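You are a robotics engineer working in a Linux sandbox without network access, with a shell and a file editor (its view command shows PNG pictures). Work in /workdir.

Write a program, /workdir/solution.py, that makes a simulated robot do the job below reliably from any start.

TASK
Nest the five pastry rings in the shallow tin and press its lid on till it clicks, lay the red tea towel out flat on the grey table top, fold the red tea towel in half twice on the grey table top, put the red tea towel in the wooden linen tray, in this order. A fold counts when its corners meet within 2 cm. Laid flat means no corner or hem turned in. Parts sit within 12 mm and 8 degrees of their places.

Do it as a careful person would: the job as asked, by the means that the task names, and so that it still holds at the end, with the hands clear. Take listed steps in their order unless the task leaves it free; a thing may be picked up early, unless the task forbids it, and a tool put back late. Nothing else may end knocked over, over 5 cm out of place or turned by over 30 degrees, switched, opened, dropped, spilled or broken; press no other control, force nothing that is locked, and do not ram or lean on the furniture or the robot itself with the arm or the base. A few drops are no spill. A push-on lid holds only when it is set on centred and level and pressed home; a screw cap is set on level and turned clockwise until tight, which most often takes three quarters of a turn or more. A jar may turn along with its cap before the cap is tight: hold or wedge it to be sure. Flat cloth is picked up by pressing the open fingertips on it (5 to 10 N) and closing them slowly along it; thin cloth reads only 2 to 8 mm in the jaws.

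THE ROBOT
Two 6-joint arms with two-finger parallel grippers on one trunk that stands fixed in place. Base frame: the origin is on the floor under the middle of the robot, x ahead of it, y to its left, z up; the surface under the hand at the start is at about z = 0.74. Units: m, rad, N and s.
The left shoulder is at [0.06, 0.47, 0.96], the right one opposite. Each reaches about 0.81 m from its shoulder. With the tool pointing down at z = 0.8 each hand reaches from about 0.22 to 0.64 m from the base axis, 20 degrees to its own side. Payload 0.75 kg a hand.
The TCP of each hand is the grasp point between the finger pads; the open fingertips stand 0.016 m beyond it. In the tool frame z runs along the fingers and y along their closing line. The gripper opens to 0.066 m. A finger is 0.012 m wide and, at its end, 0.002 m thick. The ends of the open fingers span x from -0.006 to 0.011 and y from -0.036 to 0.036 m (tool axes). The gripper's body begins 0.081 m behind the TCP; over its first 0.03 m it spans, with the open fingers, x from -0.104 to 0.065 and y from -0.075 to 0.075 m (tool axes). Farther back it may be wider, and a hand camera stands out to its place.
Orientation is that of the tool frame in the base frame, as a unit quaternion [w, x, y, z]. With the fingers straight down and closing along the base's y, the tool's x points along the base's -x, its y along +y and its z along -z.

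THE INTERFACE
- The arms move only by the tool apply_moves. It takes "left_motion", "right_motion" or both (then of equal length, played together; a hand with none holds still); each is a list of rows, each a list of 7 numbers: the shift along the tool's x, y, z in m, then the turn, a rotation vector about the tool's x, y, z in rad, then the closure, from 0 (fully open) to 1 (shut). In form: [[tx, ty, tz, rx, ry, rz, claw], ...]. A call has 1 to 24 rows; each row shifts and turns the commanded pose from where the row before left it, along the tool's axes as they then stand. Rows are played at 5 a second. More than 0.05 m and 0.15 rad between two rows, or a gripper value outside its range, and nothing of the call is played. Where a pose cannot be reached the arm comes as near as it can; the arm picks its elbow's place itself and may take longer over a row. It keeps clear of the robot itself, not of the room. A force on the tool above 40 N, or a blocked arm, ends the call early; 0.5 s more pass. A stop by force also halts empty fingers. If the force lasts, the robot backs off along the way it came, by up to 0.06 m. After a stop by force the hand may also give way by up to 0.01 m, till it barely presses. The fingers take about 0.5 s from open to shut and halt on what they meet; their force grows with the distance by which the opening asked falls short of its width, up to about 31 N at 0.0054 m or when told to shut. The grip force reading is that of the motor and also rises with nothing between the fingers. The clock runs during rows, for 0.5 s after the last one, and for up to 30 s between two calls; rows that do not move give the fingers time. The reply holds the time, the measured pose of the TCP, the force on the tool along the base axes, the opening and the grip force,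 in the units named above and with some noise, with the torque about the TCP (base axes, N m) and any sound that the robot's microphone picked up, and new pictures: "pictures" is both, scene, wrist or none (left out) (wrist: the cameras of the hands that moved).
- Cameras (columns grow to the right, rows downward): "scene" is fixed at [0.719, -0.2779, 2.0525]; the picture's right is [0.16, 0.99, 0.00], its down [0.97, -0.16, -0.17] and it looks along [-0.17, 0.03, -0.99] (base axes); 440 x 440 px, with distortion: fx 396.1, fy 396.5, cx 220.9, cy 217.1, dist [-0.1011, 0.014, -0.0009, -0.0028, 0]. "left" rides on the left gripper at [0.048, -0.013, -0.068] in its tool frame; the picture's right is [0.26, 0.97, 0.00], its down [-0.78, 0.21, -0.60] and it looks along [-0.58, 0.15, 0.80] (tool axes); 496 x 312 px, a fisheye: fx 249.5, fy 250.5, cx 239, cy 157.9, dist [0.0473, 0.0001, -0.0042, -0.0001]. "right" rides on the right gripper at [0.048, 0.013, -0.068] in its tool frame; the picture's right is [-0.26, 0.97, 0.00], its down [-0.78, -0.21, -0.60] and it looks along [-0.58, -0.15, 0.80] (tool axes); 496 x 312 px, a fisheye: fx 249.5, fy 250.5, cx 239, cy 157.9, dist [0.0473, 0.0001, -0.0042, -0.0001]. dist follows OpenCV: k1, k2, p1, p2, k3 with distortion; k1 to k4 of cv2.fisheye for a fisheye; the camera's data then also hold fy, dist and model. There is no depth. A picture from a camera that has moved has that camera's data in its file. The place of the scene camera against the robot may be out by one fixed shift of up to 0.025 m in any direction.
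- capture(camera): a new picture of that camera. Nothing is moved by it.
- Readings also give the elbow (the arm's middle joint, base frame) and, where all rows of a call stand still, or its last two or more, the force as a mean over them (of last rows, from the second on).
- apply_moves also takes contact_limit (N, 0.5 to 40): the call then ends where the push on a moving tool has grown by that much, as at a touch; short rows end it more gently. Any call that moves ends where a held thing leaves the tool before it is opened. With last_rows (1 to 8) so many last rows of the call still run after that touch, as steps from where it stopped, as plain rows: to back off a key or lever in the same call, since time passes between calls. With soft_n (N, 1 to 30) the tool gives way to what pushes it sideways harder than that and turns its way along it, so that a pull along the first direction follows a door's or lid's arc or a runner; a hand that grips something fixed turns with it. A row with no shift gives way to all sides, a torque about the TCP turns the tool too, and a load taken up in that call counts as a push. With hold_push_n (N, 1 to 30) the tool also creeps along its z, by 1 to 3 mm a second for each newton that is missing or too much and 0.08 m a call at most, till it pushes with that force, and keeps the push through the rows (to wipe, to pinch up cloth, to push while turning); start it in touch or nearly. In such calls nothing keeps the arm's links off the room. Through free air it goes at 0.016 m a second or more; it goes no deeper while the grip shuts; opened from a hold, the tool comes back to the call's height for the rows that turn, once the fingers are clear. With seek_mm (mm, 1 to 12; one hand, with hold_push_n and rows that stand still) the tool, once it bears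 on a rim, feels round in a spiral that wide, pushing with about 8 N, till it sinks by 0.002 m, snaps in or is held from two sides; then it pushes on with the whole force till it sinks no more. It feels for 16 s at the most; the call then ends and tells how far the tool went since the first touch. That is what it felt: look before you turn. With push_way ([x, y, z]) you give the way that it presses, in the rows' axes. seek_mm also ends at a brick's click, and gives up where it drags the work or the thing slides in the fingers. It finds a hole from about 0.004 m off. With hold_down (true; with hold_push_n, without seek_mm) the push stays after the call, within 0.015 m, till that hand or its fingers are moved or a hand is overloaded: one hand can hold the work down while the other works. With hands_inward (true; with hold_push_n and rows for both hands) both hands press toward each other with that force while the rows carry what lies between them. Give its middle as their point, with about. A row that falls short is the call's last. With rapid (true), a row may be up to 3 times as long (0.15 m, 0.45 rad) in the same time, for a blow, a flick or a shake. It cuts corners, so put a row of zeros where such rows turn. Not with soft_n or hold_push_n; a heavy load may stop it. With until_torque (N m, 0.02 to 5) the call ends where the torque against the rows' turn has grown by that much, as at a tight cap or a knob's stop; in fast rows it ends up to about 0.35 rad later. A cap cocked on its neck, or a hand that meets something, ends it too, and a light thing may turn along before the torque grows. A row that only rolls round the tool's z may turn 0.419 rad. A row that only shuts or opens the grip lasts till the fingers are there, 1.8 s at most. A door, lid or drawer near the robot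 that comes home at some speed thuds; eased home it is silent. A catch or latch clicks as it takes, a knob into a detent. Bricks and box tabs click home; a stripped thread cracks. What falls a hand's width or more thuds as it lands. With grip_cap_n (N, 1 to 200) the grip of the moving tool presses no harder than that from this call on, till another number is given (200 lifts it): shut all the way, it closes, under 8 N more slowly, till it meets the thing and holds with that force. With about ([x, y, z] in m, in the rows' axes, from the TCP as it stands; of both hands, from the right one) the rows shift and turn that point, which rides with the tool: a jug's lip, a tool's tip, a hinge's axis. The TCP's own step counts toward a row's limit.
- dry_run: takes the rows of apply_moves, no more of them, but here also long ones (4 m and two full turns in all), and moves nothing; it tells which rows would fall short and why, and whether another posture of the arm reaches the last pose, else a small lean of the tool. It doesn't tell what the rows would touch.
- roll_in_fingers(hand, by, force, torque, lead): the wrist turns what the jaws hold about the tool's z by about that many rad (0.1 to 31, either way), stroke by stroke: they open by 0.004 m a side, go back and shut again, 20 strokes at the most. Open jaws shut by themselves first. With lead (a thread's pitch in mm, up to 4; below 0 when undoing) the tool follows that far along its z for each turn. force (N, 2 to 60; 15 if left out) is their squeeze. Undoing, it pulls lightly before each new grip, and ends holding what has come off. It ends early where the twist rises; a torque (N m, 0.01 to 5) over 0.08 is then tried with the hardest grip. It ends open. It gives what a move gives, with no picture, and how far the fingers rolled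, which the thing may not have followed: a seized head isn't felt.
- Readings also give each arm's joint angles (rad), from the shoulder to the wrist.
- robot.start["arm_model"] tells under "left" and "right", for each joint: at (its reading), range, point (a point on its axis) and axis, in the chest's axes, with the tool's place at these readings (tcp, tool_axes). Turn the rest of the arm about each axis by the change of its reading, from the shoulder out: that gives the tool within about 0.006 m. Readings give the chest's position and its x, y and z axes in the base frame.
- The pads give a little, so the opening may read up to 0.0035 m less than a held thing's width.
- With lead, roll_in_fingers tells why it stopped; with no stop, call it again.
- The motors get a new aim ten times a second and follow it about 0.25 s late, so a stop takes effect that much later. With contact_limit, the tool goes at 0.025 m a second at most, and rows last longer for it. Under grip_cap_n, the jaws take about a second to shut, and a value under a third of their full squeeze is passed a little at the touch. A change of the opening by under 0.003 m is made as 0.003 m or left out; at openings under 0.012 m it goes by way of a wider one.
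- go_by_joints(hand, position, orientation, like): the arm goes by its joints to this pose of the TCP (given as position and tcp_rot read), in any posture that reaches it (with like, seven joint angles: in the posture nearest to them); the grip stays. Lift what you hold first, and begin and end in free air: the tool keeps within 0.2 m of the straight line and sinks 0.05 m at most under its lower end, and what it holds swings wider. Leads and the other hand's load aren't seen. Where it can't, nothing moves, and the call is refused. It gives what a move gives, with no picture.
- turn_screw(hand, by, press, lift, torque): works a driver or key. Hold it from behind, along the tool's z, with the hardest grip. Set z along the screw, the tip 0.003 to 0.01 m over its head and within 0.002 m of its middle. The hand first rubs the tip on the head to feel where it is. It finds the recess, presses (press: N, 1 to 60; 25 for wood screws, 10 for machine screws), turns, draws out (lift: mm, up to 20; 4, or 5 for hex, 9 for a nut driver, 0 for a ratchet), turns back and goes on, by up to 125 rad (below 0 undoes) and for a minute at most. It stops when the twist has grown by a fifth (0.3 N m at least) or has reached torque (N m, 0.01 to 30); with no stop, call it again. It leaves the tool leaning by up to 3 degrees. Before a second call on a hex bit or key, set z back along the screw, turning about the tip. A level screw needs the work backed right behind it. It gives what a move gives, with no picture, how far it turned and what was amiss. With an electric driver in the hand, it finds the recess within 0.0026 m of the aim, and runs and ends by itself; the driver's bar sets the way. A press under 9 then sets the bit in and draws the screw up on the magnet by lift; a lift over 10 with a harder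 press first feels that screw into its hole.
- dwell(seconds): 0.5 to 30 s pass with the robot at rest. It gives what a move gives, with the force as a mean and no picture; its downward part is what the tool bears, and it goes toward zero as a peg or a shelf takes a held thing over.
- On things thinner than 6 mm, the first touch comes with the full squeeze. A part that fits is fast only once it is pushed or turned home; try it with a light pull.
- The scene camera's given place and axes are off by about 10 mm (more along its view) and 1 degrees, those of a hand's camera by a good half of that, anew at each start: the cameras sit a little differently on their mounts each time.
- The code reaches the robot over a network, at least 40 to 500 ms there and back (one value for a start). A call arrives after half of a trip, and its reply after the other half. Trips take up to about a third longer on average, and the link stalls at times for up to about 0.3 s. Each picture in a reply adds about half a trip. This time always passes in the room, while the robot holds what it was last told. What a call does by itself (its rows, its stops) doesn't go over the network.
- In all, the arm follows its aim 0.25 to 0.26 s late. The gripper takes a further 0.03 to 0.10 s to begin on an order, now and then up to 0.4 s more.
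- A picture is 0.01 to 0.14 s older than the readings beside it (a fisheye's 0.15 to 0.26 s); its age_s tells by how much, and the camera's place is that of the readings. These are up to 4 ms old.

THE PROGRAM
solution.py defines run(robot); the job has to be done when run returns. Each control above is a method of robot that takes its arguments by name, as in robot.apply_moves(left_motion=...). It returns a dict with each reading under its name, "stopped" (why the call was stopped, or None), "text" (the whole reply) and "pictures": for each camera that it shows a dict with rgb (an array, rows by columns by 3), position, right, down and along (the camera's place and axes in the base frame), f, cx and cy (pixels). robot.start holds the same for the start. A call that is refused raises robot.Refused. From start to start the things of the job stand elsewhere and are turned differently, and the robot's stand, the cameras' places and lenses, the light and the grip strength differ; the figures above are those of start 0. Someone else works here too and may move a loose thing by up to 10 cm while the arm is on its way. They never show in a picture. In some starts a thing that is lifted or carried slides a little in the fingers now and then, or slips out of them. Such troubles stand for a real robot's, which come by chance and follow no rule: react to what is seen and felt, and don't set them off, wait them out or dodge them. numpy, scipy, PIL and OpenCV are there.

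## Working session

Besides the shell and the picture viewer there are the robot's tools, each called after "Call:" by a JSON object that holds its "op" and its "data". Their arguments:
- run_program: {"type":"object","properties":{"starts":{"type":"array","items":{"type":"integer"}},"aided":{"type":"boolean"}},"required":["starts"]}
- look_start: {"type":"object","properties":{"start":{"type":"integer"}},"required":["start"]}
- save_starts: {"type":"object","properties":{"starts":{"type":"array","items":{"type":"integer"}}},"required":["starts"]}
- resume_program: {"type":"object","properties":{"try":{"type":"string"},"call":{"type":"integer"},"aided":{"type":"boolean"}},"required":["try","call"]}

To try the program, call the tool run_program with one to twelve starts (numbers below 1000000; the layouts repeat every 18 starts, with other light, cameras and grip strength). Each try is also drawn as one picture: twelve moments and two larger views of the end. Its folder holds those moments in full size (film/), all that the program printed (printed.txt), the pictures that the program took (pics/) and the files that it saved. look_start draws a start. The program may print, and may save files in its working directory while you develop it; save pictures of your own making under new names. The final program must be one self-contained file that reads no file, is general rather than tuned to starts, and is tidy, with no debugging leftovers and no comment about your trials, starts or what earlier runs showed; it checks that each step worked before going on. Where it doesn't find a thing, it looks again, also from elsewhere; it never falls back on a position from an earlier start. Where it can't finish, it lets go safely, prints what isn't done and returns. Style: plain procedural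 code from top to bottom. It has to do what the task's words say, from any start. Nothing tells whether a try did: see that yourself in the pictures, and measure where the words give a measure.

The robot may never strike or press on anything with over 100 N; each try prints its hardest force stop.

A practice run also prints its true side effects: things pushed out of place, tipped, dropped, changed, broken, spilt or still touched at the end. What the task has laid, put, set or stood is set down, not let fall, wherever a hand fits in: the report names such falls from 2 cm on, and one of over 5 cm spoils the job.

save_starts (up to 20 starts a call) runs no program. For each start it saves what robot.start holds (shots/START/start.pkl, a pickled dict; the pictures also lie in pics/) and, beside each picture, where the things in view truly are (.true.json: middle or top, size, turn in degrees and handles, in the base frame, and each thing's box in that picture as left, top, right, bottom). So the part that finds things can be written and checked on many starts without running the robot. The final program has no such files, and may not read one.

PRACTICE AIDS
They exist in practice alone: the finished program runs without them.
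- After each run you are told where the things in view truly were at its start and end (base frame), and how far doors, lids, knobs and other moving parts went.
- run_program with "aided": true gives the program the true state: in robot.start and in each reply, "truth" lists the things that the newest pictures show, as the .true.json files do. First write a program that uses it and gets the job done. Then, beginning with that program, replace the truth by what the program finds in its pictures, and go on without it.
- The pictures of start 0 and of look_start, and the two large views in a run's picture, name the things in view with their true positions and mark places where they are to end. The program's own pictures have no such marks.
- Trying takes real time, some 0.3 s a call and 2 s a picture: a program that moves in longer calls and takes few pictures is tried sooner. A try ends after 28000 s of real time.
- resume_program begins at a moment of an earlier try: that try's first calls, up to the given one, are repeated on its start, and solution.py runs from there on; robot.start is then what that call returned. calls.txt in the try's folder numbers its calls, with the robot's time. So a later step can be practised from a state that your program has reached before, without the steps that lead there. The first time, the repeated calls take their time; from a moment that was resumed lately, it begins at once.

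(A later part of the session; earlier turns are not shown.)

```bash
cd /workdir && cat src/80_towel.py
```

```text
# ---------------------------------------------------------------- spreading, folding and putting away the towel

HALF_GRIP = 0.148           # half the distance of the hands that hold a short edge by its corners
TAIL = np.array([0.025, 0.027])     # how far within its place a pinched corner is let go, along and across


def table_views(places, distance=0.33):
    return [look_from({'right': overhead_pose('right', at_height(place, TABLE), distance, yaw)})['right']
            for *place, yaw in places]


def find_tray():
    for shift in (0.0, 0.06):
        views = table_views([(0.42, -0.58, 0), (0.52 - shift, -0.42 - shift, 10), (0.33 + shift, -0.36 - shift, 10)])
        tray = find_slab(TRAY, views, (0.1, -0.9), (0.8, -0.05))
        if tray:
            print('tray', tray[:2])
            return tray
    raise Trouble('the linen tray was not found')


def draw_tray(tray, distance):
    """Draw the tray so far to the left (or, below 0, to the right) with the fingertips inside its leading wall."""
    middle, yaw, _ = tray
    way = level(yaw + 90) * np.sign(level(yaw + 90)[1] * distance)
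    start = at_height(middle + (TRAY[1] / 2 - 0.025) * way, TABLE + 0.017)
    end = start + 0.017 * way + [0, distance, 0]
    first, last = (reaching('right', point, 0) for point in (start, end))
    fly('right', first, 0.84, claw=1)
    travel({'right': [reaching('right', start + 0.017 * way, 0), last]}, speed=0.06)
    travel({'right': [(last[0] - 0.008 * way, last[1]), (last[0] - 0.008 * way + 0.07 * UP, last[1])]}, speed=0.1)


def clear_lane():
    """Choose where the towel is to lie, beside the board, and draw the tray out of the way."""
    left = min(*slab_corners(S['board'])[:, 1], S['things']['tin'][0][1] - 0.036, 0.11)
    S['lane'] = left - 0.018 - TOWEL[1] / 2
    S['tray home'] = tray = find_tray()
    for _ in range(3):
        overlap = slab_corners(tray)[:, 1].max() - (S['lane'] - TOWEL[1] / 2 - 0.02)
        print('lane', S['lane'], 'overlap', overlap)
        if overlap < 0:
            return
        draw_tray(tray, -overlap - 0.012)
        tray = find_tray()
    raise Trouble('the tray would not move aside')


def survey_lane():
    y = S['lane']
    views = table_views([(0.32, y + 0.08, 10), (0.62, y + 0.1, 30), (0.64, y - 0.1, 10), (0.36, y - 0.08, 0)], 0.3)
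    S['charted'] = views
    return views, chart(views, (0.16, y - 0.3), (0.84, y + 0.26), step=0.002)


def pinch_corners(corners):
    """Pinch up the two near corners of the towel, each across its diagonal."""
    S['facing'] = {'left': 45, 'right': -45}
    for _ in range(6):
        found = see_corners({h: (corners[h], -45 * SIDE[h], 0) for h in HANDS if not has_cloth(h)})
        print('corners', {h: (tip[:2], round(way), round(score, 2)) for h, (tip, way, score) in found.items()})
        corners.update({h: tip for h, (tip, _, _) in found.items()})
        too_near = {h: tip + 0.05 * level(way) for h, (tip, way, _) in found.items() if tip[0] < 0.218}
        if too_near:
            slide({h: (start, start + [0.24 - corners[h][0], 0, 0]) for h, start in too_near.items()})
            continue
        pinch({h: pinching_pose(h, tip + 0.029 * level(way), way, 90 * SIDE[h]) for h, (tip, way, _) in found.items()},
              {h: level(way) for h, (_, way, _) in found.items()})
        if all(has_cloth(h) for h in HANDS):
            return
    raise Trouble('a corner of the towel could not be pinched up')


def draw_out_corners(corners):
    """Draw the two near corners of the crumpled towel apart so that they lie flat."""
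    for h in ('right', 'left'):
        tip, inward, _ = see_corners({h: (corners[h], -45 * SIDE[h], 0)})[h]
        corners[h] = np.array([0.226, S['lane'] + 0.155 * SIDE[h], CLOTH_TOP])
        slide({h: (tip + 0.022 * level(inward), corners[h] + 0.022 * level(inward))})
        if h == 'right':
            move(h, *overhead_pose(h, corners[h], 0.19, 0))


def swing_out(near):
    """Swing the hanging towel away from the robot, and draw it back until it lies flat with its near edge here."""
    y, far = S['lane'], near + 0.40
    while slack('left', *reaching('left', np.array([far, y + HALF_GRIP, TABLE + 0.51]), 45)) < 0.03:
        far -= 0.005
    carry([(0.32, y, TABLE + 0.15, 0), (far - 0.27, y, TABLE + 0.51, 0)], HALF_GRIP, rest=8)
    stroke = [(0.18, 0.51), (0.09, 0.51), (0.005, 0.51), (0.0, 0.51), (0.005, 0.48), (0.025, 0.41), (0.065, 0.34), (0.115, 0.28)]
    sweep([(far - back, y, TABLE + z, 0) for back, z in stroke], HALF_GRIP)
    towel_truth('swung far %.3f' % far)
    carry([(near + 0.13, y, TABLE + 0.13, 0), (near + 0.045, y, TABLE + 0.05, 0), (near + 0.03, y, TABLE + 0.03, 0),
           (near + 0.04, y, TABLE + 0.02, 0)], HALF_GRIP, speed=0.12)
    release()


def smooth_near_corners(near):
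    """Stroke the near corners outward to take out what the pinch has left."""
    found = see_corners({h: (np.array([near, S['lane'] + 0.165 * SIDE[h], CLOTH_TOP]), -45 * SIDE[h], 0) for h in HANDS})
    spare = np.clip(TOWEL[1] - norm(found['left'][0] - found['right'][0]), 0, 0.04)
    towel_truth('spare %.3f' % spare)
    if spare > 0.008:
        starts = {h: tip + 0.025 * level(way) for h, (tip, way, _) in found.items()}
        slide({h: (start, start + [0, (spare / 2 + 0.006) * SIDE[h], 0]) for h, start in starts.items()}, force=4)


def measure_flat(plan):
    """The four corners of the towel, from the near left one round, and whether it lies flat between them."""
    outline = towel_outline(plan)
    found = [find_corner(plan, outermost(outline, way + 180), way, 0.03) for way in (-45, 45, 135, -135)]
    corners = np.array([tip for tip, _, _ in found])
    sides = norm(corners - np.roll(corners, -1, axis=0))
    filled = [on_chart(plan, tip + np.array([[0.007], [0.012]]) * level(way)).min() for tip, way, _ in found]
    area = len(outline) * plan['step'] ** 2 / TOWEL.prod()
    print('flat?', corners[:, :2].round(3).tolist(), 'sides', sides.round(3), 'filled', np.round(filled, 2), 'area %.2f' % area, 'scores', np.round([f[2] for f in found], 2))
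    return corners, bool(np.all(sides > TOWEL[[1, 0, 1, 0]] - 0.025) and min(filled) > 0.4 and area > 0.94)


def spread_towel():
    """Lay the towel out flat. Returns its corners."""
    views, plan = survey_lane()
    near = np.clip(find_back(views) - TOWEL[0] - 0.035, 0.225, 0.25)
    for _ in range(3):
        outline = towel_outline(plan)
        corners = {h: outermost(outline, 135 * SIDE[h]) for h in HANDS}
        if norm(corners['left'] - corners['right']) < 0.28:
            draw_out_corners(corners)
        pinch_corners(corners)
        swing_out(near)
        smooth_near_corners(near)
        rest_hand('left')
        _, plan = survey_lane()
        towel_truth('flat near %.3f' % near)
        corners, flat = measure_flat(plan)
        if flat:
            return corners
    raise Trouble('the towel would not lie flat')


def lay_on_corners(targets):
    """Set the pinched corners down on these corners, and let go."""
    goals = {h: reaching(h, at_height(tip, TABLE + 0.027) + [TAIL[0], -TAIL[1] * SIDE[h], 0], S['facing'][h])
             for h, tip in targets.items()}
    travel({h: [(p + [0.008, 0, 0.025], R), (p, R)] for h, (p, R) in goals.items()}, speed=0.08, rest=1)
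    pairs('over')
    release()


def first_fold(corners):
    """Hang the towel by its near corners, lay its lower half out away from the robot and bring the upper half back."""
    pinch_corners({'left': corners[0], 'right': corners[1]})
    x, y = 0.26, S['lane']
    carry([(0.36, y, TABLE + 0.2, 0), (0.36, y, TABLE + 0.5, 0), (x + 0.01, y, TABLE + 0.5, 0), (x, y, TABLE + 0.49, 0)],
          HALF_GRIP, rest=10)
    pairs('hang')
    stroke = [(0.02, 0.486), (0.05, 0.47), (0.08, 0.445), (0.12, 0.408), (0.16, 0.366), (0.2, 0.325), (0.24, 0.285),
              (0.27, 0.255), (0.285, 0.245), (0.29, 0.24)]
    sweep([(x + ahead, y, TABLE + z, 0) for ahead, z in stroke], HALF_GRIP)
    reply = carry([(x + 0.22, y, TABLE + 0.21, 0), (x + 0.15, y, TABLE + 0.15, 0), (x + 0.09, y, TABLE + 0.1, 0)],
                  HALF_GRIP, speed=0.15, rest=2, pictures='wrist')
    below = {h: corner_in(look(h, reply), np.array([x + 0.02, y + 0.175 * SIDE[h], CLOTH_TOP]), -45 * SIDE[h]) for h in HANDS}
    pairs('near'); print('below', below)
    lay_on_corners({h: tip for h, (tip, _, _) in below.items()})
    return {h: tip for h, (tip, _, _) in below.items()}


def second_fold(below):
    """Hang the doubled towel by its left edge, turn it to face the robot and fold it in the same way."""
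    width = 0.052
    found = see_corners({'left': (below['left'] + [0.245, 0, 0.005], -135, -45), 'right': (below['left'], -45, 45)})
    print('corners 2', found)
    clear = {'left': 0.008, 'right': 0.005}
    S['facing'] = {'left': 45, 'right': 135}
    scrape({h: pinching_pose(h, at_height(tip, CLOTH_TOP) + (width / 2 - clear[h]) * level(way), way, 90) for h, (tip, way, _) in found.items()},
           {h: level(way) for h, (_, way, _) in found.items()}, width)
    pairs('scraped')
    half = norm((tips('left') - tips('right'))[:2]) / 2 + 0.003
    middle, x, y = (tips('left') + tips('right')) / 2, 0.27, S['lane']
    print('half', half)
    carry([(middle[0], middle[1] - 0.04, TABLE + 0.15, -90), (middle[0], middle[1] - 0.08, TABLE + 0.41, -85),
           (0.33, y, TABLE + 0.41, 0), (x, y, TABLE + 0.38, 0), (x, y, TABLE + 0.35, 0)], half, rest=14)
    pairs('hang')
    stroke = [(0.02, 0.34), (0.05, 0.325), (0.08, 0.30), (0.12, 0.262), (0.16, 0.22), (0.2, 0.18), (0.24, 0.14),
              (0.265, 0.118), (0.275, 0.11)]
    sweep([(x + ahead, y, TABLE + z, 0) for ahead, z in stroke], half)
    pairs('half laid')
    reply = carry([(x + 0.19, y, TABLE + 0.13, 0), (x + 0.11, y, TABLE + 0.09, 0)], half, speed=0.15, rest=2, pictures='wrist')
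    views = {h: look(h, reply) for h in HANDS}; S['pics'] += views.values()
    below = {h: corner_in(views[h], np.array([x + 0.035, y + 0.125 * SIDE[h], CLOTH_TOP]), -45 * SIDE[h], CLOTH_TOP + 0.002) for h in HANDS}
    pairs('near'); print('below', below)
    TAIL[:] = 0.03, 0.03
    lay_on_corners({h: tip for h, (tip, _, _) in below.items()})
    return {h: tip for h, (tip, _, _) in below.items()}
```

```bash
cd /workdir && cat src/10_base.py src/20_motion.py src/30_camera.py
```

```text
"""Nest the pastry rings in the tin, press its lid on, then spread, fold and put away the tea towel."""
import cv2
import numpy as np
from scipy import ndimage, sparse
from scipy.linalg import block_diag
from scipy.optimize import least_squares, minimize
from scipy.sparse.csgraph import connected_components
from scipy.spatial import cKDTree
from scipy.spatial.transform import Rotation

HANDS = ('left', 'right')
SIDE = {'left': 1.0, 'right': -1.0}
UP = np.array([0.0, 0.0, 1.0])
JAW = 0.066                 # widest opening
TIP = 0.016                 # fingertips beyond the TCP
FINGER = [(0.016, -0.002, 0.009, 0.002), (-0.010, -0.008, 0.012, 0.011), (-0.035, -0.014, 0.016, 0.025),
          (-0.055, -0.020, 0.020, 0.050), (-0.068, -0.030, 0.005, 0.050)]   # sections: z, least x, most x, thickness
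GRIPPER = np.array([[x, side * y, -0.081] for x, y in ((0.072, 0.04), (0.02, 0.078), (-0.045, 0.05)) for side in (-1, 1)])
TRUNK = np.array([0.162, 0.91])     # front and top of the platform that the arms stand on
UPPER_ARM = np.array([0.05955, 0.0, 0.3])
FOREARM = 0.3
WRIST = 0.1998
JOINT_LOW = np.array([-2.9, -1.7, 0.25, -2.9, 0.25, -2.9])
JOINT_HIGH = np.array([2.9, 1.195, 3.0, 2.9, 2.15, 2.9])
MID_POSTURE = np.array([0.7, 0.4, 1.4, 0.0, 1.4, 0.7])

S = {}                      # what is known about the robot and the table right now


class Trouble(Exception):
    """A step could not be done."""


# ---------------------------------------------------------------- geometry

def unit(v):
    v = np.asarray(v, float)
    return v / np.maximum(np.linalg.norm(v, axis=-1, keepdims=True), 1e-12)


def norm(v):
    return np.linalg.norm(v, axis=-1)


def rot(v):
    return cv2.Rodrigues(np.asarray(v, float))[0]


def rotvec(R):
    return Rotation.from_matrix(R).as_rotvec()


def rot_z(a):
    c, s = np.cos(a), np.sin(a)
    return np.array([[c, -s, 0], [s, c, 0], [0, 0, 1.0]])


def rot_y(a):
    c, s = np.cos(a), np.sin(a)
    return np.array([[c, 0, s], [0, 1.0, 0], [-s, 0, c]])


def swing(a, b):
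    """The smallest turn that takes direction a to direction b."""
    axis = np.cross(a, b)
    return rot(unit(axis) * np.arctan2(norm(axis), np.dot(a, b)))


def degrees_between(a, b):
    return np.degrees(np.arccos(np.clip(unit(a) @ unit(b), -1, 1)))


def heading(v):
    return np.degrees(np.arctan2(v[1], v[0]))


def level(degrees):
    """The level direction with this heading."""
    return np.array([np.cos(np.radians(degrees)), np.sin(np.radians(degrees)), 0.0])


def at_height(p, z):
    return np.array([p[0], p[1], z])


def hand_axes(yaw=0.0, tilt=0.0, roll=0.0):
    """Fingers down and camera facing heading yaw; tilt swings the fingertips forward (degrees)."""
    return rot_z(np.radians(yaw)) @ rot_y(-np.radians(tilt)) @ rot([np.radians(roll), 0, 0]) @ np.diag([-1.0, 1.0, -1.0])


# ---------------------------------------------------------------- arm model

def shoulder(h):
    return np.array([0.06, 0.47 * SIDE[h], 0.96])


def forward(h, q):
    """Tool pose of the ideal arm at joint angles q."""
    s = -SIDE[h]
    upper = rot_z(s * q[0]) @ rot_y(q[1])
    fore = upper @ rot_y(q[2])
    R = fore @ rot_z(s * q[3]) @ rot_y(q[4]) @ rot_z(s * q[5])
    return shoulder(h) + upper @ UPPER_ARM + FOREARM * fore[:, 2] + WRIST * R[:, 2], R


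def inverse(h, p, R):
    """Joint angles of the ideal arm, elbow up; the arm is stretched toward a pose that is too far."""
    s = -SIDE[h]
    w = p - WRIST * R[:, 2] - shoulder(h)
    turn = np.arctan2(w[1], w[0])
    length, crook = norm(UPPER_ARM), np.arctan2(UPPER_ARM[0], UPPER_ARM[2])
    bend = np.arccos(np.clip((w @ w - length ** 2 - FOREARM ** 2) / (2 * length * FOREARM), -1, 1))
    lean = np.arctan2(np.hypot(w[0], w[1]), w[2]) - np.arctan2(FOREARM * np.sin(bend), length + FOREARM * np.cos(bend))
    M = (rot_z(turn) @ rot_y(lean + bend)).T @ R
    return np.array([s * turn, lean - crook, bend + crook, s * np.arctan2(M[1, 2], M[0, 2]),
                     np.arccos(np.clip(M[2, 2], -1, 1)), s * np.arctan2(M[2, 1], -M[2, 0])])


def true_tool(h, q, errors):
    """Tool pose at read joint angles q. errors: joint zeros, camera mount, arm base, joint gains (6 each)."""
    p, R = forward(h, q + errors[:6] + errors[18:24] * (q - MID_POSTURE))
    B = rot(errors[15:18])
    return shoulder(h) + errors[12:15] + B @ (p - shoulder(h)), B @ R


def true_camera(h, q, errors):
    p, R = true_tool(h, q, errors)
    place, axes = S['mount'][h]
    return p + R @ (place + errors[6:9]), R @ rot(errors[9:12]) @ axes


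def joints_for(h, p, R):
    """The joint readings at which the tool truly has this pose."""
    e = S['errors'][h]
    B = rot(e[15:18])
    q = inverse(h, shoulder(h) + B.T @ (p - shoulder(h) - e[12:15]), B.T @ R)
    return (q - e[:6] + e[18:24] * MID_POSTURE) / (1 + e[18:24])


def slack(h, p, R):
    """How far the joints stay from their ends (rad) and the gripper from the trunk (0.1 m); below 0 is out of reach."""
    q = joints_for(h, p, R)
    p, R = forward(h, q)
    body = p + GRIPPER @ R.T
    return min(np.min(q - JOINT_LOW), np.min(JOINT_HIGH - q), 10 * np.min(np.max(body[:, ::2] - TRUNK, axis=1)))


def read_pose(h):
    w, x, y, z = S['reading'][h + '_tcp_rot']
    return np.array(S['reading'][h + '_position'], float), Rotation.from_quat([x, y, z, w]).as_matrix()


def read_joints(h):
    return inverse(h, *read_pose(h))


def tool(h):
    """Where the tool truly is."""
    return true_tool(h, read_joints(h), S['errors'][h])


def gap(h):
    return S['reading'][h + '_finger_gap']


# ---------------------------------------------------------------- moving

def call(control, **arguments):
    reply = getattr(S['robot'], control)(**arguments)
    S['reading'] = {**S['reading'], **reply}
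    S['heard'] += str(reply.get('heard') or '')
    return reply


def play(paths, claws=None, pictures=None, **options):
    """Send the hands through lists of commanded poses, one pose a row. Returns the last reply."""
    count = len(next(iter(paths.values())))
    for first in range(0, count, 24):
        motions = {}
        for h, poses in paths.items():
            rows = []
            for k in range(first, min(first + 24, count)):
                (p0, R0), (p, R) = S['command'][h], poses[k]
                if claws and h in claws:
                    S['claw'][h] = float(np.clip(claws[h][k], 0, 1))
                rows.append([float(v) for v in (*(R0.T @ (p - p0)), *rotvec(R0.T @ R), S['claw'][h])])
                S['command'][h] = (p, R)
            motions[h + '_motion'] = rows
        if pictures and first + 24 >= count:
            options['pictures'] = pictures
        reply = call('apply_moves', **motions, **options)
        if reply['stopped'] or 'out of reach' in reply['text']:
            print('a move fell short:', reply['stopped'] or [reply[k] for k in reply if 'out of reach' in k])
            for h in paths:
                S['command'][h] = read_pose(h)
                S['adrift'].add(h)
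            break
    return reply


def between(a, b, t):
    return a[0] + t * (b[0] - a[0]), a[1] @ rot(t * rotvec(a[1].T @ b[1]))


def eased(courses, speed, spin=0.6):
    """Rows along routes of commanded poses, with a soft start and end so that the arm does not overshoot."""
    cost = np.max([[max(norm(b[0] - a[0]) / speed, norm(rotvec(a[1].T @ b[1])) / spin, 1e-6)
                    for a, b in zip(route, route[1:])] for route in courses.values()], axis=0)
    marks = np.r_[0, np.cumsum(cost)] / 0.2
    for count in range(1, 400):
        k = np.arange(count)
        pace = np.minimum(1.0, np.minimum((k + 1) / 2.5, ((count - k) / 4.0) ** 1.5))
        if pace.sum() >= marks[-1]:
            break
    places = np.interp(np.cumsum(pace) / pace.sum() * marks[-1], marks, np.arange(len(marks)))
    index = np.minimum(places.astype(int), len(cost) - 1)
    return {h: [between(route[i], route[i + 1], t - i) for i, t in zip(index, places)] for h, route in courses.items()}


def friction_lead(h, q, ways):
    """How far the command must lie beyond q for the joints to get there, moving these ways (-1 to 1)."""
    load = 1.0 + 2.6 * np.sin(q[1]) + 1.0 * np.sin(q[1] + q[2])
    rising = np.array([-0.006, -0.008 * load, -0.008, -0.006, -0.007, -0.006])
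    sinking = np.array([0.006, 0.007, 0.012, 0.006, 0.007, 0.006])
    share = (np.clip(ways, -1, 1) + 1) / 2
    learned = S['lead'][h]
    return (1 - share) * (rising + learned[0]) + share * (sinking + learned[1])


def travel(ways, speed=0.22, claws=None, rest=0, **options):
    """Take the hands through lists of true poses (of equal length)."""
    courses, ends = {}, {}
    for h, poses in ways.items():
        before, last = read_joints(h), tool(h)
        courses[h] = [S['command'][h]]
        for pose in poses:
            q = joints_for(h, *pose)
            share = min(1.0, 0.03 / max(norm(pose[0] - last[0]), 0.2 * norm(rotvec(last[1].T @ pose[1])), 1e-6))
            near = before if share == 1.0 else joints_for(h, *between(pose, last, share))
            way = np.clip((q - near) / 0.0012, -1, 1)
            courses[h].append(forward(h, q + friction_lead(h, q, way)))
            before, last = q, pose
        ends[h] = (q, way)
    paths = {h: path + path[-1:] * rest for h, path in eased(courses, speed).items()}
    count = len(next(iter(paths.values())))
    reply = play(paths, {h: [c] * count for h, c in (claws or {}).items()}, **options)
    S['last aim'] = ends
    return reply


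def move(h, p, R, claw=None, **options):
    return travel({h: [(np.asarray(p, float), R)]}, claws=None if claw is None else {h: claw}, **options)


def learn_friction(h):
    """Take what the last move through free air left over into the lead of later ones."""
    q, way = S['last aim'][h]
    miss = np.clip(q - read_joints(h), -0.012, 0.012) * (np.abs(way) > 0.9)
    S['lead'][h] += np.array([np.where(way < 0, 0.7, 0.3), np.where(way > 0, 0.7, 0.3)]) * miss
    S['lead'][h] = np.clip(S['lead'][h], -0.025, 0.025)


def settle_both(poses, within=0.0015, tries=2, **options):
    """Move one or both hands through free air, then take up what the joints' friction has left over."""
    for _ in range(tries):
        reply = travel({h: [pose] for h, pose in poses.items()}, **{'speed': 0.1, **options})
        for h in poses:
            learn_friction(h)
        if all(norm(tool(h)[0] - p) < within for h, (p, R) in poses.items()):
            break
    return reply


def settle(h, p, R, within=0.0008, tries=3, **options):
    return settle_both({h: (p, R)}, within, tries, **options)


def resync(h):
    """Bring the robot's aim and ours together again after a move that fell short."""
    p, R = read_pose(h)
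    x, y, z, w = Rotation.from_matrix(R).as_quat()
    try:
        call('go_by_joints', hand=h, position=p.tolist(), orientation=[w, x, y, z])
    except S['robot'].Refused:
        pass
    S['command'][h] = (p, R)
    S['adrift'].discard(h)


def raised(pose, height):
    return at_height(pose[0], max(pose[0][2], height)), pose[1]


def routes(starts, goals):
    """Poses from start to goal for each hand, straight in the joints so that none passes its end, and without a dip."""
    ends = {h: (joints_for(h, *starts[h]), joints_for(h, *goals[h])) for h in goals}
    steps = np.linspace(0, 1, int(max(np.abs(b - a).max() for a, b in ends.values()) / 0.15) + 2)[1:]
    return {h: [raised(true_tool(h, a + t * (b - a), S['errors'][h]), min(starts[h][0][2], goals[h][0][2])) for t in steps]
            for h, (a, b) in ends.items()}


def fly_both(goals, height, claw=None, **options):
    """One or both hands go up to a safe height, across, and down to their goals."""
    for h in S['adrift'] & set(goals):
        resync(h)
    starts = {h: raised(tool(h), height) for h in goals}
    across = routes(starts, {h: raised(goal, height) for h, goal in goals.items()})
    up = int(any(starts[h][0][2] > tool(h)[0][2] + 0.003 for h in goals))
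    down = int(any(p[2] < height for p, _ in goals.values()))
    return travel({h: [starts[h]] * up + across[h] + [goals[h]] * down for h in goals},
                  claws=None if claw is None else {h: claw for h in goals}, **options)


def fly(h, goal, height, claw=None, **options):
    return fly_both({h: goal}, height, claw, **options)


def handiest(h, choices, hindrance=None):
    """Of choices (cost, pose, more places to be reached with its axes), the pose that suits the arm best."""
    best = (np.inf, None)
    for cost, (p, R), places in sorted(choices, key=lambda choice: choice[0]):
        if cost >= best[0]:
            break
        room = min(slack(h, place, R) for place in (p, *places))
        cost += 15 * max(0.0, 0.14 - room) + 50 * max(0.0, 0.04 - room)
        if cost < best[0] and room > 0:
            best = min(best, (cost + (hindrance(p, R) if hindrance else 0), (p, R)), key=lambda choice: choice[0])
    if best[1] is None:
        raise Trouble('a place is out of reach')
    return best[1]


def claw_for(width):
    return 1 - min(width, JAW) / JAW


def jaws(widths, rows=3, **options):
    """Open or shut the fingers gradually while the hands stay."""
    claws = {h: list(np.linspace(S['claw'][h], claw_for(w), rows + 1)[1:]) + [claw_for(w)] for h, w in widths.items()}
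    return play({h: [S['command'][h]] * (rows + 1) for h in widths}, claws, **options)


def begin(robot):
    S.update(robot=robot, reading=dict(robot.start), adrift=set(), heard='', held=None, things={})
    S['command'] = {h: read_pose(h) for h in HANDS}
    S['claw'] = {h: claw_for(gap(h)) for h in HANDS}
    S['errors'] = {h: np.zeros(24) for h in HANDS}
    S['lead'] = {h: np.zeros((2, 6)) for h in HANDS}


# ---------------------------------------------------------------- hand cameras

def camera_axes(picture):
    return Rotation.from_matrix(np.array([picture['right'], picture['down'], picture['along']], float).T).as_matrix()


def bearings(view, uv):
    """Directions, in the camera's axes, of pixels of a fisheye picture."""
    k = view['dist']
    x, y = (uv[..., 0] - view['cx']) / view['f'], (uv[..., 1] - view['cy']) / view['fy']
    r = np.maximum(np.hypot(x, y), 1e-9)
    angle = r
    for _ in range(5):
        a = angle * angle
        angle = r / (1 + a * (k[0] + a * (k[1] + a * (k[2] + a * k[3]))))
    return np.stack([np.sin(angle) * x / r, np.sin(angle) * y / r, np.cos(angle)], -1)


def project(view, points):
    """Pixels of points given in the base frame."""
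    k = view['dist']
    c = (points - view['place']) @ view['axes']
    r = np.maximum(np.hypot(c[..., 0], c[..., 1]), 1e-9)
    angle = np.minimum(np.arctan2(r, c[..., 2]), 1.6)
    a = angle * angle
    scale = angle * (1 + a * (k[0] + a * (k[1] + a * (k[2] + a * k[3])))) / r
    return np.stack([view['f'] * scale * c[..., 0] + view['cx'], view['fy'] * scale * c[..., 1] + view['cy']], -1)


def on_plane(view, uv, z):
    """Where the rays of these pixels meet the level plane at height z."""
    d = bearings(view, np.asarray(uv, float)) @ view['axes'].T
    return view['place'] + d * ((z - view['place'][2]) / np.minimum(d[..., 2], -1e-3))[..., None]


def sample(image, uv, outside=0):
    """Values of an image at pixels, interpolated."""
    flat = np.asarray(uv, np.float32).reshape(-1, 2)
    padded = np.resize(flat, ((len(flat) + 511) // 512, 512, 2))
    values = cv2.remap(image, padded, None, cv2.INTER_LINEAR, borderValue=(outside,) * 3)
    return values.reshape(-1, *image.shape[2:])[:len(flat)].reshape(uv.shape[:-1] + image.shape[2:])


def place_view(view):
    """Put a picture where its camera truly was."""
    h = view['hand']
    place, axes = S['mount'][h]
    R = camera_axes(view) @ axes.T
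    view['q'] = inverse(h, view['position'] - R @ place, R)
    view['place'], view['axes'] = true_camera(h, view['q'], S['errors'][h])
    view['tool'] = true_tool(h, view['q'], S['errors'][h])
    return view


def raw_view(h, reply):
    if h not in reply.get('pictures', {}):
        reply = call('capture', camera=h)
    return dict(reply['pictures'][h], hand=h, read=read_pose(h), gap=gap(h))


def tint(rgb):
    """Red and blue of each pixel against its green, as logarithms."""
    rgb = cv2.GaussianBlur(rgb.astype(np.float32), (0, 0), 0.7) + 6
    return np.log(rgb[..., [0, 2]] / rgb[..., 1:2])


def table_tint(views):
    """The tint of the grey table top: the commonest one near neutral."""
    tints = np.concatenate([tint(v['rgb'])[::4, ::4][v['rgb'][::4, ::4, 1] > 60] for v in views])
    middle = np.array([0.05, -0.05])
    for radius in (0.2, 0.15, 0.1, 0.07, 0.05, 0.05, 0.04, 0.04):
        middle = np.median(tints[norm(tints - middle) < radius], axis=0)
    return middle.astype(np.float32)


def disc(radius):
    return cv2.getStructuringElement(cv2.MORPH_ELLIPSE, (2 * radius + 1,) * 2)


def plane(low, high, z, step):
    """A grid of points on a level plane; rows run along x."""
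    x, y = np.meshgrid(np.arange(low[0], high[0], step), np.arange(low[1], high[1], step), indexing='ij')
    return np.stack([x, y, np.full_like(x, z)], -1)


def finger_points(width, side, sections=FINGER):
    """Points on one finger, in the tool's axes, with the jaws this wide open."""
    return np.array([[x, side * (width / 2 + y), z] for z, back, front, thick in sections
                     for x in np.linspace(back, front, 3) for y in np.linspace(0, thick, 3)])


def cover(view, points, free):
    """Mark the pixels behind a convex body as not free."""
    cv2.fillConvexPoly(free, cv2.convexHull(np.round(project(view, points)).astype(np.int32)), 0)


def develop(view):
    """Add to a placed picture its tints, its shades and the pixels that the fingers leave free."""
    free = np.ones(view['rgb'].shape[:2], np.float32)
    for side in (-1, 1):
        cover(view, view['tool'][0] + finger_points(view['gap'], side) @ view['tool'][1].T, free)
    rows, columns = np.indices(free.shape)
    free[np.hypot(columns - view['cx'], rows - view['cy']) > 1.1 * view['f']] = 0
    view['free'] = cv2.erode(free, disc(2), borderValue=0)
    view['tint'] = tint(view['rgb']) - S['grey'][view['hand']]
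    view['shade'] = np.log(cv2.GaussianBlur(view['rgb'].astype(np.float32), (0, 0), 0.8) + 25)
    return view


def look(h, reply=None):
    return develop(place_view(raw_view(h, reply or {})))
```

```bash
cd /workdir && cat exp/dev.py exp/qf.py exp/e56.py; cat pv.py o.sh build.sh
```

```text
# ---- development harness
import pickle, time, os
np.set_printoptions(precision=4, suppress=True, linewidth=200)
LOG = []
_call = call
def call(control, **arguments):
    if S['reading']['clock'] > S.get('limit', 1e9): raise RuntimeError('time limit')
    S.setdefault('heard', '')
    reply = _call(control, **arguments)
    if reply.get('heard'): print('HEARD', reply['heard'])
    if control != 'capture':
        S['n'] = S.get('n', 0) + 1
    LOG.append(dict(control=control, n=S.get('n', 0), r={k: v for k, v in reply.items() if k != 'text'}, cmd=dict(S['command']), claw=dict(S['claw']), tag=S.get('tag', '')))
    return reply
def save(name='state'):
    pickle.dump({k: v for k, v in S.items() if k != 'robot'}, open(name + '.pkl', 'wb'))
    print('saved', name, 'at call', S.get('n'), 'clock', S['reading']['clock'])
def savelog():
    pickle.dump(LOG, open('log.pkl', 'wb'))
def restore(robot, path):
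    S.update(pickle.load(open(path, 'rb')))
    S['robot'] = robot
    S['reading'] = {**S['reading'], **robot.start}
def show(h, p=None, tag=''):
    P, R = tool(h)
    r = S['reading']
    print(tag, h, r['clock'], 'at', P, '' if p is None else 'err %s' % np.round((P - p) * 1000, 1), 'F', r[h + '_contact_force'], 'gap', gap(h), r[h + '_grip_force'])
def truth():
    r = call('capture', camera='scene')
    return {t['name']: t for t in r['truth']}
def start_number():
    return int(os.getcwd().split('start')[-1].split('_')[0])
def quick(robot):
    begin(robot)
    path = '/workdir/cal/%d.pkl' % start_number()
    if os.path.exists(path):
        S.update(pickle.load(open(path, 'rb')))
        return False
    S['views'] = survey()
    pickle.dump({k: S[k] for k in ('errors', 'mount', 'fingers', 'views')}, open(path, 'wb'))
    return True
def towel_truth(tag=''):
    t = truth().get('red tea towel')
    if t is None:
        print(tag, 'towel not in view'); return None
    c = np.array(t['own_corners'])
    print(tag, 'towel', c.round(3).tolist(), 'open', t['lies_open'], 'top', t['top_z'], 'sides', norm(c - np.roll(c, -1, 0)).round(3), {k: v for k, v in t.items() if k not in ('own_corners', 'corners', 'name', 'box', 'lies_open', 'top_z', 'centre')})
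    return c
import builtins, sys
def print(*a, **k):
    if os.path.basename(os.path.dirname(os.getcwd())) == 'runs':
        with open('out.txt', 'a') as f: builtins.print('[%s]' % S.get('reading', {}).get('clock', 0), *a, file=f)
    else:
        builtins.print(*a, **k)
def rejoin(robot, folder):
    restore(robot, '/workdir/runs/%s/state.pkl' % folder)
    log = pickle.load(open('/workdir/runs/%s/log.pkl' % folder, 'rb'))
    entry = [l for l in log if l['control'] != 'capture' and l['r'].get('clock', 0) <= robot.start['clock'] + 0.01][-1]
    S['command'], S['claw'], S['adrift'] = dict(entry['cmd']), dict(entry['claw']), set()
    S['reading'] = {**S['reading'], **entry['r'], **robot.start}
    print('rejoined at', entry['r']['clock'], robot.start['clock'])
def tname(n): return {'tin':'shallow tin','lid':'deep tin lid'}.get(n,n+' pastry ring')
def trace(what, name, pose, score, views, *more):
    T = {t['name']: t for t in S['reading'].get('truth', [])}.get(tname(name))
    print(what, name, 'score %.2f' % score, 'foot', (pose[0] * 1000).round(1), 'tilt %.1f' % degrees_between(pose[1], UP), '' if T is None else 'true %s %s' % (((middle_of(name, pose) - T['centre']) * 1000).round(), T['tilt']), *more)
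    S.setdefault('trace', []).append(dict(what=what, name=name, pose=pose, score=score, clock=S['reading']['clock'], others=others_than(name), held=S['held'], views=[{k: v[k] for k in v if k not in ('tint', 'shade', 'free', 'with held', *RINGS)} for v in views]))
def save(name='state'):
    slim = lambda v: {k: v[k] for k in v if k not in ('tint', 'shade', 'free', 'with held', *RINGS)}
    pickle.dump({k: ([slim(x) for x in v] if k in ('views', 'pics', 'over') else v) for k, v in S.items() if k != 'robot'}, open(name + '.pkl', 'wb'))
    print('saved', name, 'at call', S.get('n'), 'clock', S['reading']['clock'])
def keep_chart(plan, corners=()):
    views = S.get('charted'); views = views if isinstance(views, list) else [views]
    P = plan['points']; best = np.zeros(P.shape[:2]); im = np.zeros(P.shape[:2] + (3,), np.uint8)
    for v in views:
        uv = project(v, P); d = v['place'] - P; w = ((sample(v['free'], uv) > 0.99) + 1e-3) * d[..., 2] / norm(d) ** 3
        m = w > best; im[m] = sample(v['rgb'], uv)[m]; best = np.maximum(best, w)
    im = im[:, :, ::-1].copy(); c = (plan['cloth'] > 0.55).astype(np.uint8)
    im[(c - cv2.erode(c, disc(1))) > 0] = (0, 255, 0)
    for tip, way, sc in corners:
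        for an in (way - 45, way + 45):
            cv2.line(im, *[tuple((((q[:2] - P[0, 0, :2]) / plan['step'])[::-1]).round().astype(int).tolist()) for q in (tip, tip + 0.05 * level(an))], (255, 255, 0), 1)
    im = np.ascontiguousarray(im[::-1, ::-1])
    cv2.putText(im, '%d ' % S['reading']['clock'] + ' '.join('%.2f' % c[2] for c in corners), (3, 14), 0, 0.45, (0, 255, 255), 1)
    S.setdefault('charts', []).append(im)
def prepare(robot):
    quick(robot)
    S['grey'] = {h: table_tint([v for v in S['views'] if v['hand'] == h]) for h in HANDS}
    for v in S['views']: develop(v)
def towel_truth(tag=''):
    if 'truth' not in S['robot'].start: return None
    t = truth().get('red tea towel')
    if t is None:
        print(tag, 'towel not in view'); return None
    c = np.array(t['own_corners'])
    print(tag, 'towel', c.round(3).tolist(), 'open', t['lies_open'], 'top', t['top_z'])
    return c
def skip_rings():
    S['board'] = find_slab(BOARD, S['views'], (0.1, -0.1), (0.7, 0.5))
    import json, glob
    for f in glob.glob('/workdir/shots/%d/pics/*.true.json' % (start_number() % 18)) + glob.glob('/workdir/shots/%d/pics/*.true.json' % (start_number() % 18 + 18)):
        for t in json.load(open(f))['things']:
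            if t['name'] == 'shallow tin': S['things']['tin'] = (np.array(t['centre']), UP)
def save(name='state'):
    slim = lambda v: {k: v[k] for k in v if k not in ('tint', 'shade', 'free', 'with held', *RINGS)}
    pickle.dump({k: ([slim(x) for x in v] if k in ('views', 'pics', 'over') else v) for k, v in S.items() if k not in ('robot', 'charted')}, open(name + '.pkl', 'wb'))
    print('saved', name, 'at call', S.get('n'), 'clock', S['reading']['clock'])
def pairs(tag):
    if 'truth' not in S['robot'].start: return None
    t = truth().get('red tea towel')
    if t is None: print(tag, 'not seen'); return
    c = np.array(t['own_corners']); mm = lambda v: (v * 1000).round().astype(int).tolist()
    print(tag, 'A-D', mm(c[0] - c[3]), 'B-C', mm(c[1] - c[2]), 'C', mm(c[2]), 'D', mm(c[3]), 'top', t['top_z'], 'open', t['lies_open'], 'spread', round(1000 * max(norm(a - b) for a in c for b in c)))
    S.setdefault('pairs', []).append((tag, S['reading']['clock'], c, {h: tips(h) for h in HANDS}))
    return c
def mark(name):
    print('MARK', name, S['reading']['clock'])
import traceback
def pinch_corners(corners):
    S['facing'] = {'left': 45, 'right': -45}
    depth = {'left': 0.035, 'right': 0.029}
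    for _ in range(6):
        found = see_corners({h: (corners[h], -45 * SIDE[h], 0) for h in HANDS if not has_cloth(h)})
        corners.update({h: tip for h, (tip, _, _) in found.items()})
        too_near = {h: tip + 0.05 * level(way) for h, (tip, way, _) in found.items() if tip[0] < 0.218}
        if too_near:
            slide({h: (start, start + [0.24 - corners[h][0], 0, 0]) for h, start in too_near.items()})
            continue
        pinch({h: pinching_pose(h, tip + depth[h] * level(way), way, 90 * SIDE[h]) for h, (tip, way, _) in found.items()},
              {h: level(way) for h, (_, way, _) in found.items()})
        if all(has_cloth(h) for h in HANDS):
            return
    raise Trouble('a corner of the towel could not be pinched up')
def draw_out_corners(corners):
    for h in ('right', 'left'):
        tip, inward, _ = see_corners({h: (corners[h], -45 * SIDE[h], 0)})[h]
        corners[h] = np.array([0.235, S['lane'] + 0.155 * SIDE[h], CLOTH_TOP])
        slide({h: (tip + 0.022 * level(inward), corners[h] + 0.022 * level(inward))})
        if h == 'right':
            move(h, *overhead_pose(h, corners[h], 0.19, 0))
def clear_lane():
    left = min(*slab_corners(S['board'])[:, 1], S['things']['tin'][0][1] - 0.036, 0.11)
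    S['lane'] = left - 0.035 - TOWEL[1] / 2
    S['tray home'] = tray = find_tray()
    overlap = slab_corners(tray)[:, 1].max() - (S['lane'] - TOWEL[1] / 2 - 0.02)
    if overlap > 0:
        draw_tray(tray, -overlap - 0.012)
    S['tray'] = (tray[0] - [0, max(overlap + 0.012, 0) * (overlap > 0), 0], *tray[1:])
def quick_fold():
    _, plan = None, chart(table_views([(0.36, S['lane'], 0)], 0.33), (0.16, S['lane'] - 0.3), (0.7, S['lane'] + 0.26), step=0.002)
    outline = towel_outline(plan)
    corners = {h: outermost(outline, 135 * SIDE[h]) for h in HANDS}
    draw_out_corners(corners)
    return first_fold([corners['left'], corners['right']])
def lay_on_corners(targets):
    goals = {h: reaching(h, at_height(tip, TABLE + 0.027) + [TAIL[0] + 0.008, -TAIL[1] * SIDE[h], 0], S['facing'][h])
             for h, tip in targets.items()}
    travel({h: [(p + [0.008, 0, 0.025], R), (p, R)] for h, (p, R) in goals.items()}, speed=0.08, rest=1)
    pairs('over'); snap(*HANDS)
    release()
def trial(force, width, turn):
    c = pairs('before')
    if c is None: return
    poses, inward = {}, {}
    for h, i, j in (('left', 0, 3), ('right', 1, 2)):
        s = SIDE[h]
        tip = np.array([max(c[i][0], c[j][0]), s * min(s * c[i][1], s * c[j][1]), CLOTH_TOP])
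        way = {'diag': -45 * s, 'x': 0, 'y': -90 * s}[turn]
        point = tip + (0.01 + width / 2) * level(way) + {'diag': 0 * UP, 'x': np.array([0, -0.02 * s, 0]), 'y': np.array([0.02, 0, 0])}[turn]
        poses[h], inward[h] = pinching_pose(h, point, way, 90 * s), level(way)
    set_fingers(poses, inward, width, force)
    F = {h: S['reading'][h + '_contact_force'][2] for h in HANDS}
    work_jaws(poses, [*np.linspace(width, 0.012, 12)[1:], 0.0, 0.0, 0.0])
    first = {h: (gap(h), S['reading'][h + '_grip_force']) for h in HANDS}
    squeeze(poses)
    travel({h: [(at_height(p, tool(h)[0][2] + 0.075), R)] for h, (p, R) in poses.items()}, speed=0.1)
    d = pairs('lifted'); snap(*HANDS)
    for h, i, j in (('left', 0, 3), ('right', 1, 2)):
        if d is not None:
            print('TRIAL', h, force, width, turn, 'F', F[h], 'first', first[h], 'gap', gap(h), 'top', int(d[i][2] > 0.765), 'bottom', int(d[j][2] > 0.765), 'shift', round(1000 * (norm(d[i] - tips(h)) - norm(d[j] - tips(h)))), 'was', ((c[i] - c[j]) @ inward[h] * -1000).round())
    travel({h: [(p + 0.012 * UP - 0.012 * inward[h], R)] for h, (p, R) in poses.items()}, speed=0.1)
    release()
def run(robot):
    prepare(robot); S['limit'] = 260; S['pics'] = []
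    n = start_number()
    try:
        skip_rings()
        rest_hand('left')
        clear_lane()
        below = quick_fold()
        pairs('fold1'); mark('fold1')
        combos = [(f, w, t) for t in ('diag', 'x', 'y') for w in (0.064, 0.046) for f in (18, 8, 13)]
        for k in range(5):
            trial(*combos[(n * 5 + k * 7) % 18])
        print('DONE')
    except Exception:
        print(traceback.format_exc()[-600:])
    save(); savelog()
import sys,glob
from viz import *
d=glob.glob('runs/%s*'%sys.argv[1])[0]
loadS(d+'/state.pkl'); cols=int(sys.argv[2]); sc=float(sys.argv[3])
P=S['pics']; idx=[int(a) for a in sys.argv[4:]] or range(len(P))
grid([text(cv2.resize(P[i]['rgb'][:,:,::-1],None,fx=sc,fy=sc,interpolation=cv2.INTER_CUBIC),'%d %s'%(i,P[i]['hand'])) for i in idx],cols)
#!/bin/bash
# o.sh RUN pattern [width]
cd /workdir; for d in runs/$1_*; do echo "== ${d##*start}"; sed 's/np.float64//g; s/array//g' $d/out.txt | grep -E "$2" | cut -c1-${3:-170}; done
#!/bin/bash
# build.sh [exp main]  -> solution.py
cd /workdir
if [ -n "$1" ]; then cat $(ls src/[0-8]*.py) exp/dev.py "$@" > solution.py; else cat src/*.py > solution.py; fi
cat $(ls src/[0-8]*.py) exp/dev.py > lib.py
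python3 -m py_compile solution.py
```

Call:
{"op": "resume_program", "data": {"try": "075_start47", "call": 48, "aided": true}}

```text
start 47: the program ran to its end; ended at 195 s after 78 calls; force stops 0; side effects: none; picture: runs/076_start47/film.png
truly, at the start (base frame, m): shallow tin middle [0.332, 0.1, 0.759], turned 13.0 degrees; purple pastry ring middle [0.261, 0.174, 0.767], turned -63.0 degrees; blue pastry ring middle [0.249, 0.092, 0.767], turned -169.0 degrees; green pastry ring middle [0.375, 0.183, 0.767], turned -49.0 degrees; yellow pastry ring middle [0.377, 0.275, 0.762], turned -71.0 degrees; red pastry ring middle [0.484, 0.217, 0.767], turned 163.0 degrees; deep tin lid middle [0.629, 0.218, 0.771], turned -122.0 degrees; red tea towel middle [0.437, -0.121, 0.757], its own corners [[0.315, -0.047, 0.77], [0.35, -0.241, 0.741], [0.578, -0.209, 0.755], [0.561, -0.054, 0.741]], 25% lying open; grey table top top [0.598, -0.123, 0.74], turned -90.0 degrees; linen tray top [0.441, -0.479, 0.746], turned -88.0 degrees; pastry board middle [0.363, 0.165, 0.746], turned -92.0 degrees; wooden linen tray middle [0.441, -0.479, 0.757], turned -88.0 degrees; wooden coaster middle [0.583, 0.167, 0.744], turned -92.0 degrees
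truly, at the end (base frame, m): shallow tin middle [0.332, 0.1, 0.759], turned 13.0 degrees; purple pastry ring middle [0.261, 0.174, 0.767], turned -63.0 degrees; blue pastry ring middle [0.249, 0.092, 0.767], turned -169.0 degrees; green pastry ring middle [0.375, 0.183, 0.767], turned -49.0 degrees; yellow pastry ring middle [0.377, 0.275, 0.762], turned -71.0 degrees; red pastry ring middle [0.484, 0.217, 0.767], turned 163.0 degrees; deep tin lid middle [0.629, 0.218, 0.771], turned -122.0 degrees; red tea towel middle [0.426, -0.058, 0.749], its own corners [[0.286, 0.012, 0.743], [0.327, 0.007, 0.757], [0.475, -0.184, 0.741], [0.298, 0.014, 0.741]], 26% lying open; grey table top top [0.598, -0.123, 0.74], turned -90.0 degrees; linen tray top [0.441, -0.479, 0.746], turned -88.0 degrees; pastry board middle [0.363, 0.165, 0.746], turned -92.0 degrees; wooden coaster middle [0.583, 0.167, 0.744], turned -92.0 degrees; blue washing tub middle [0.651, 0.38, 0.772], turned -91.0 degrees
```

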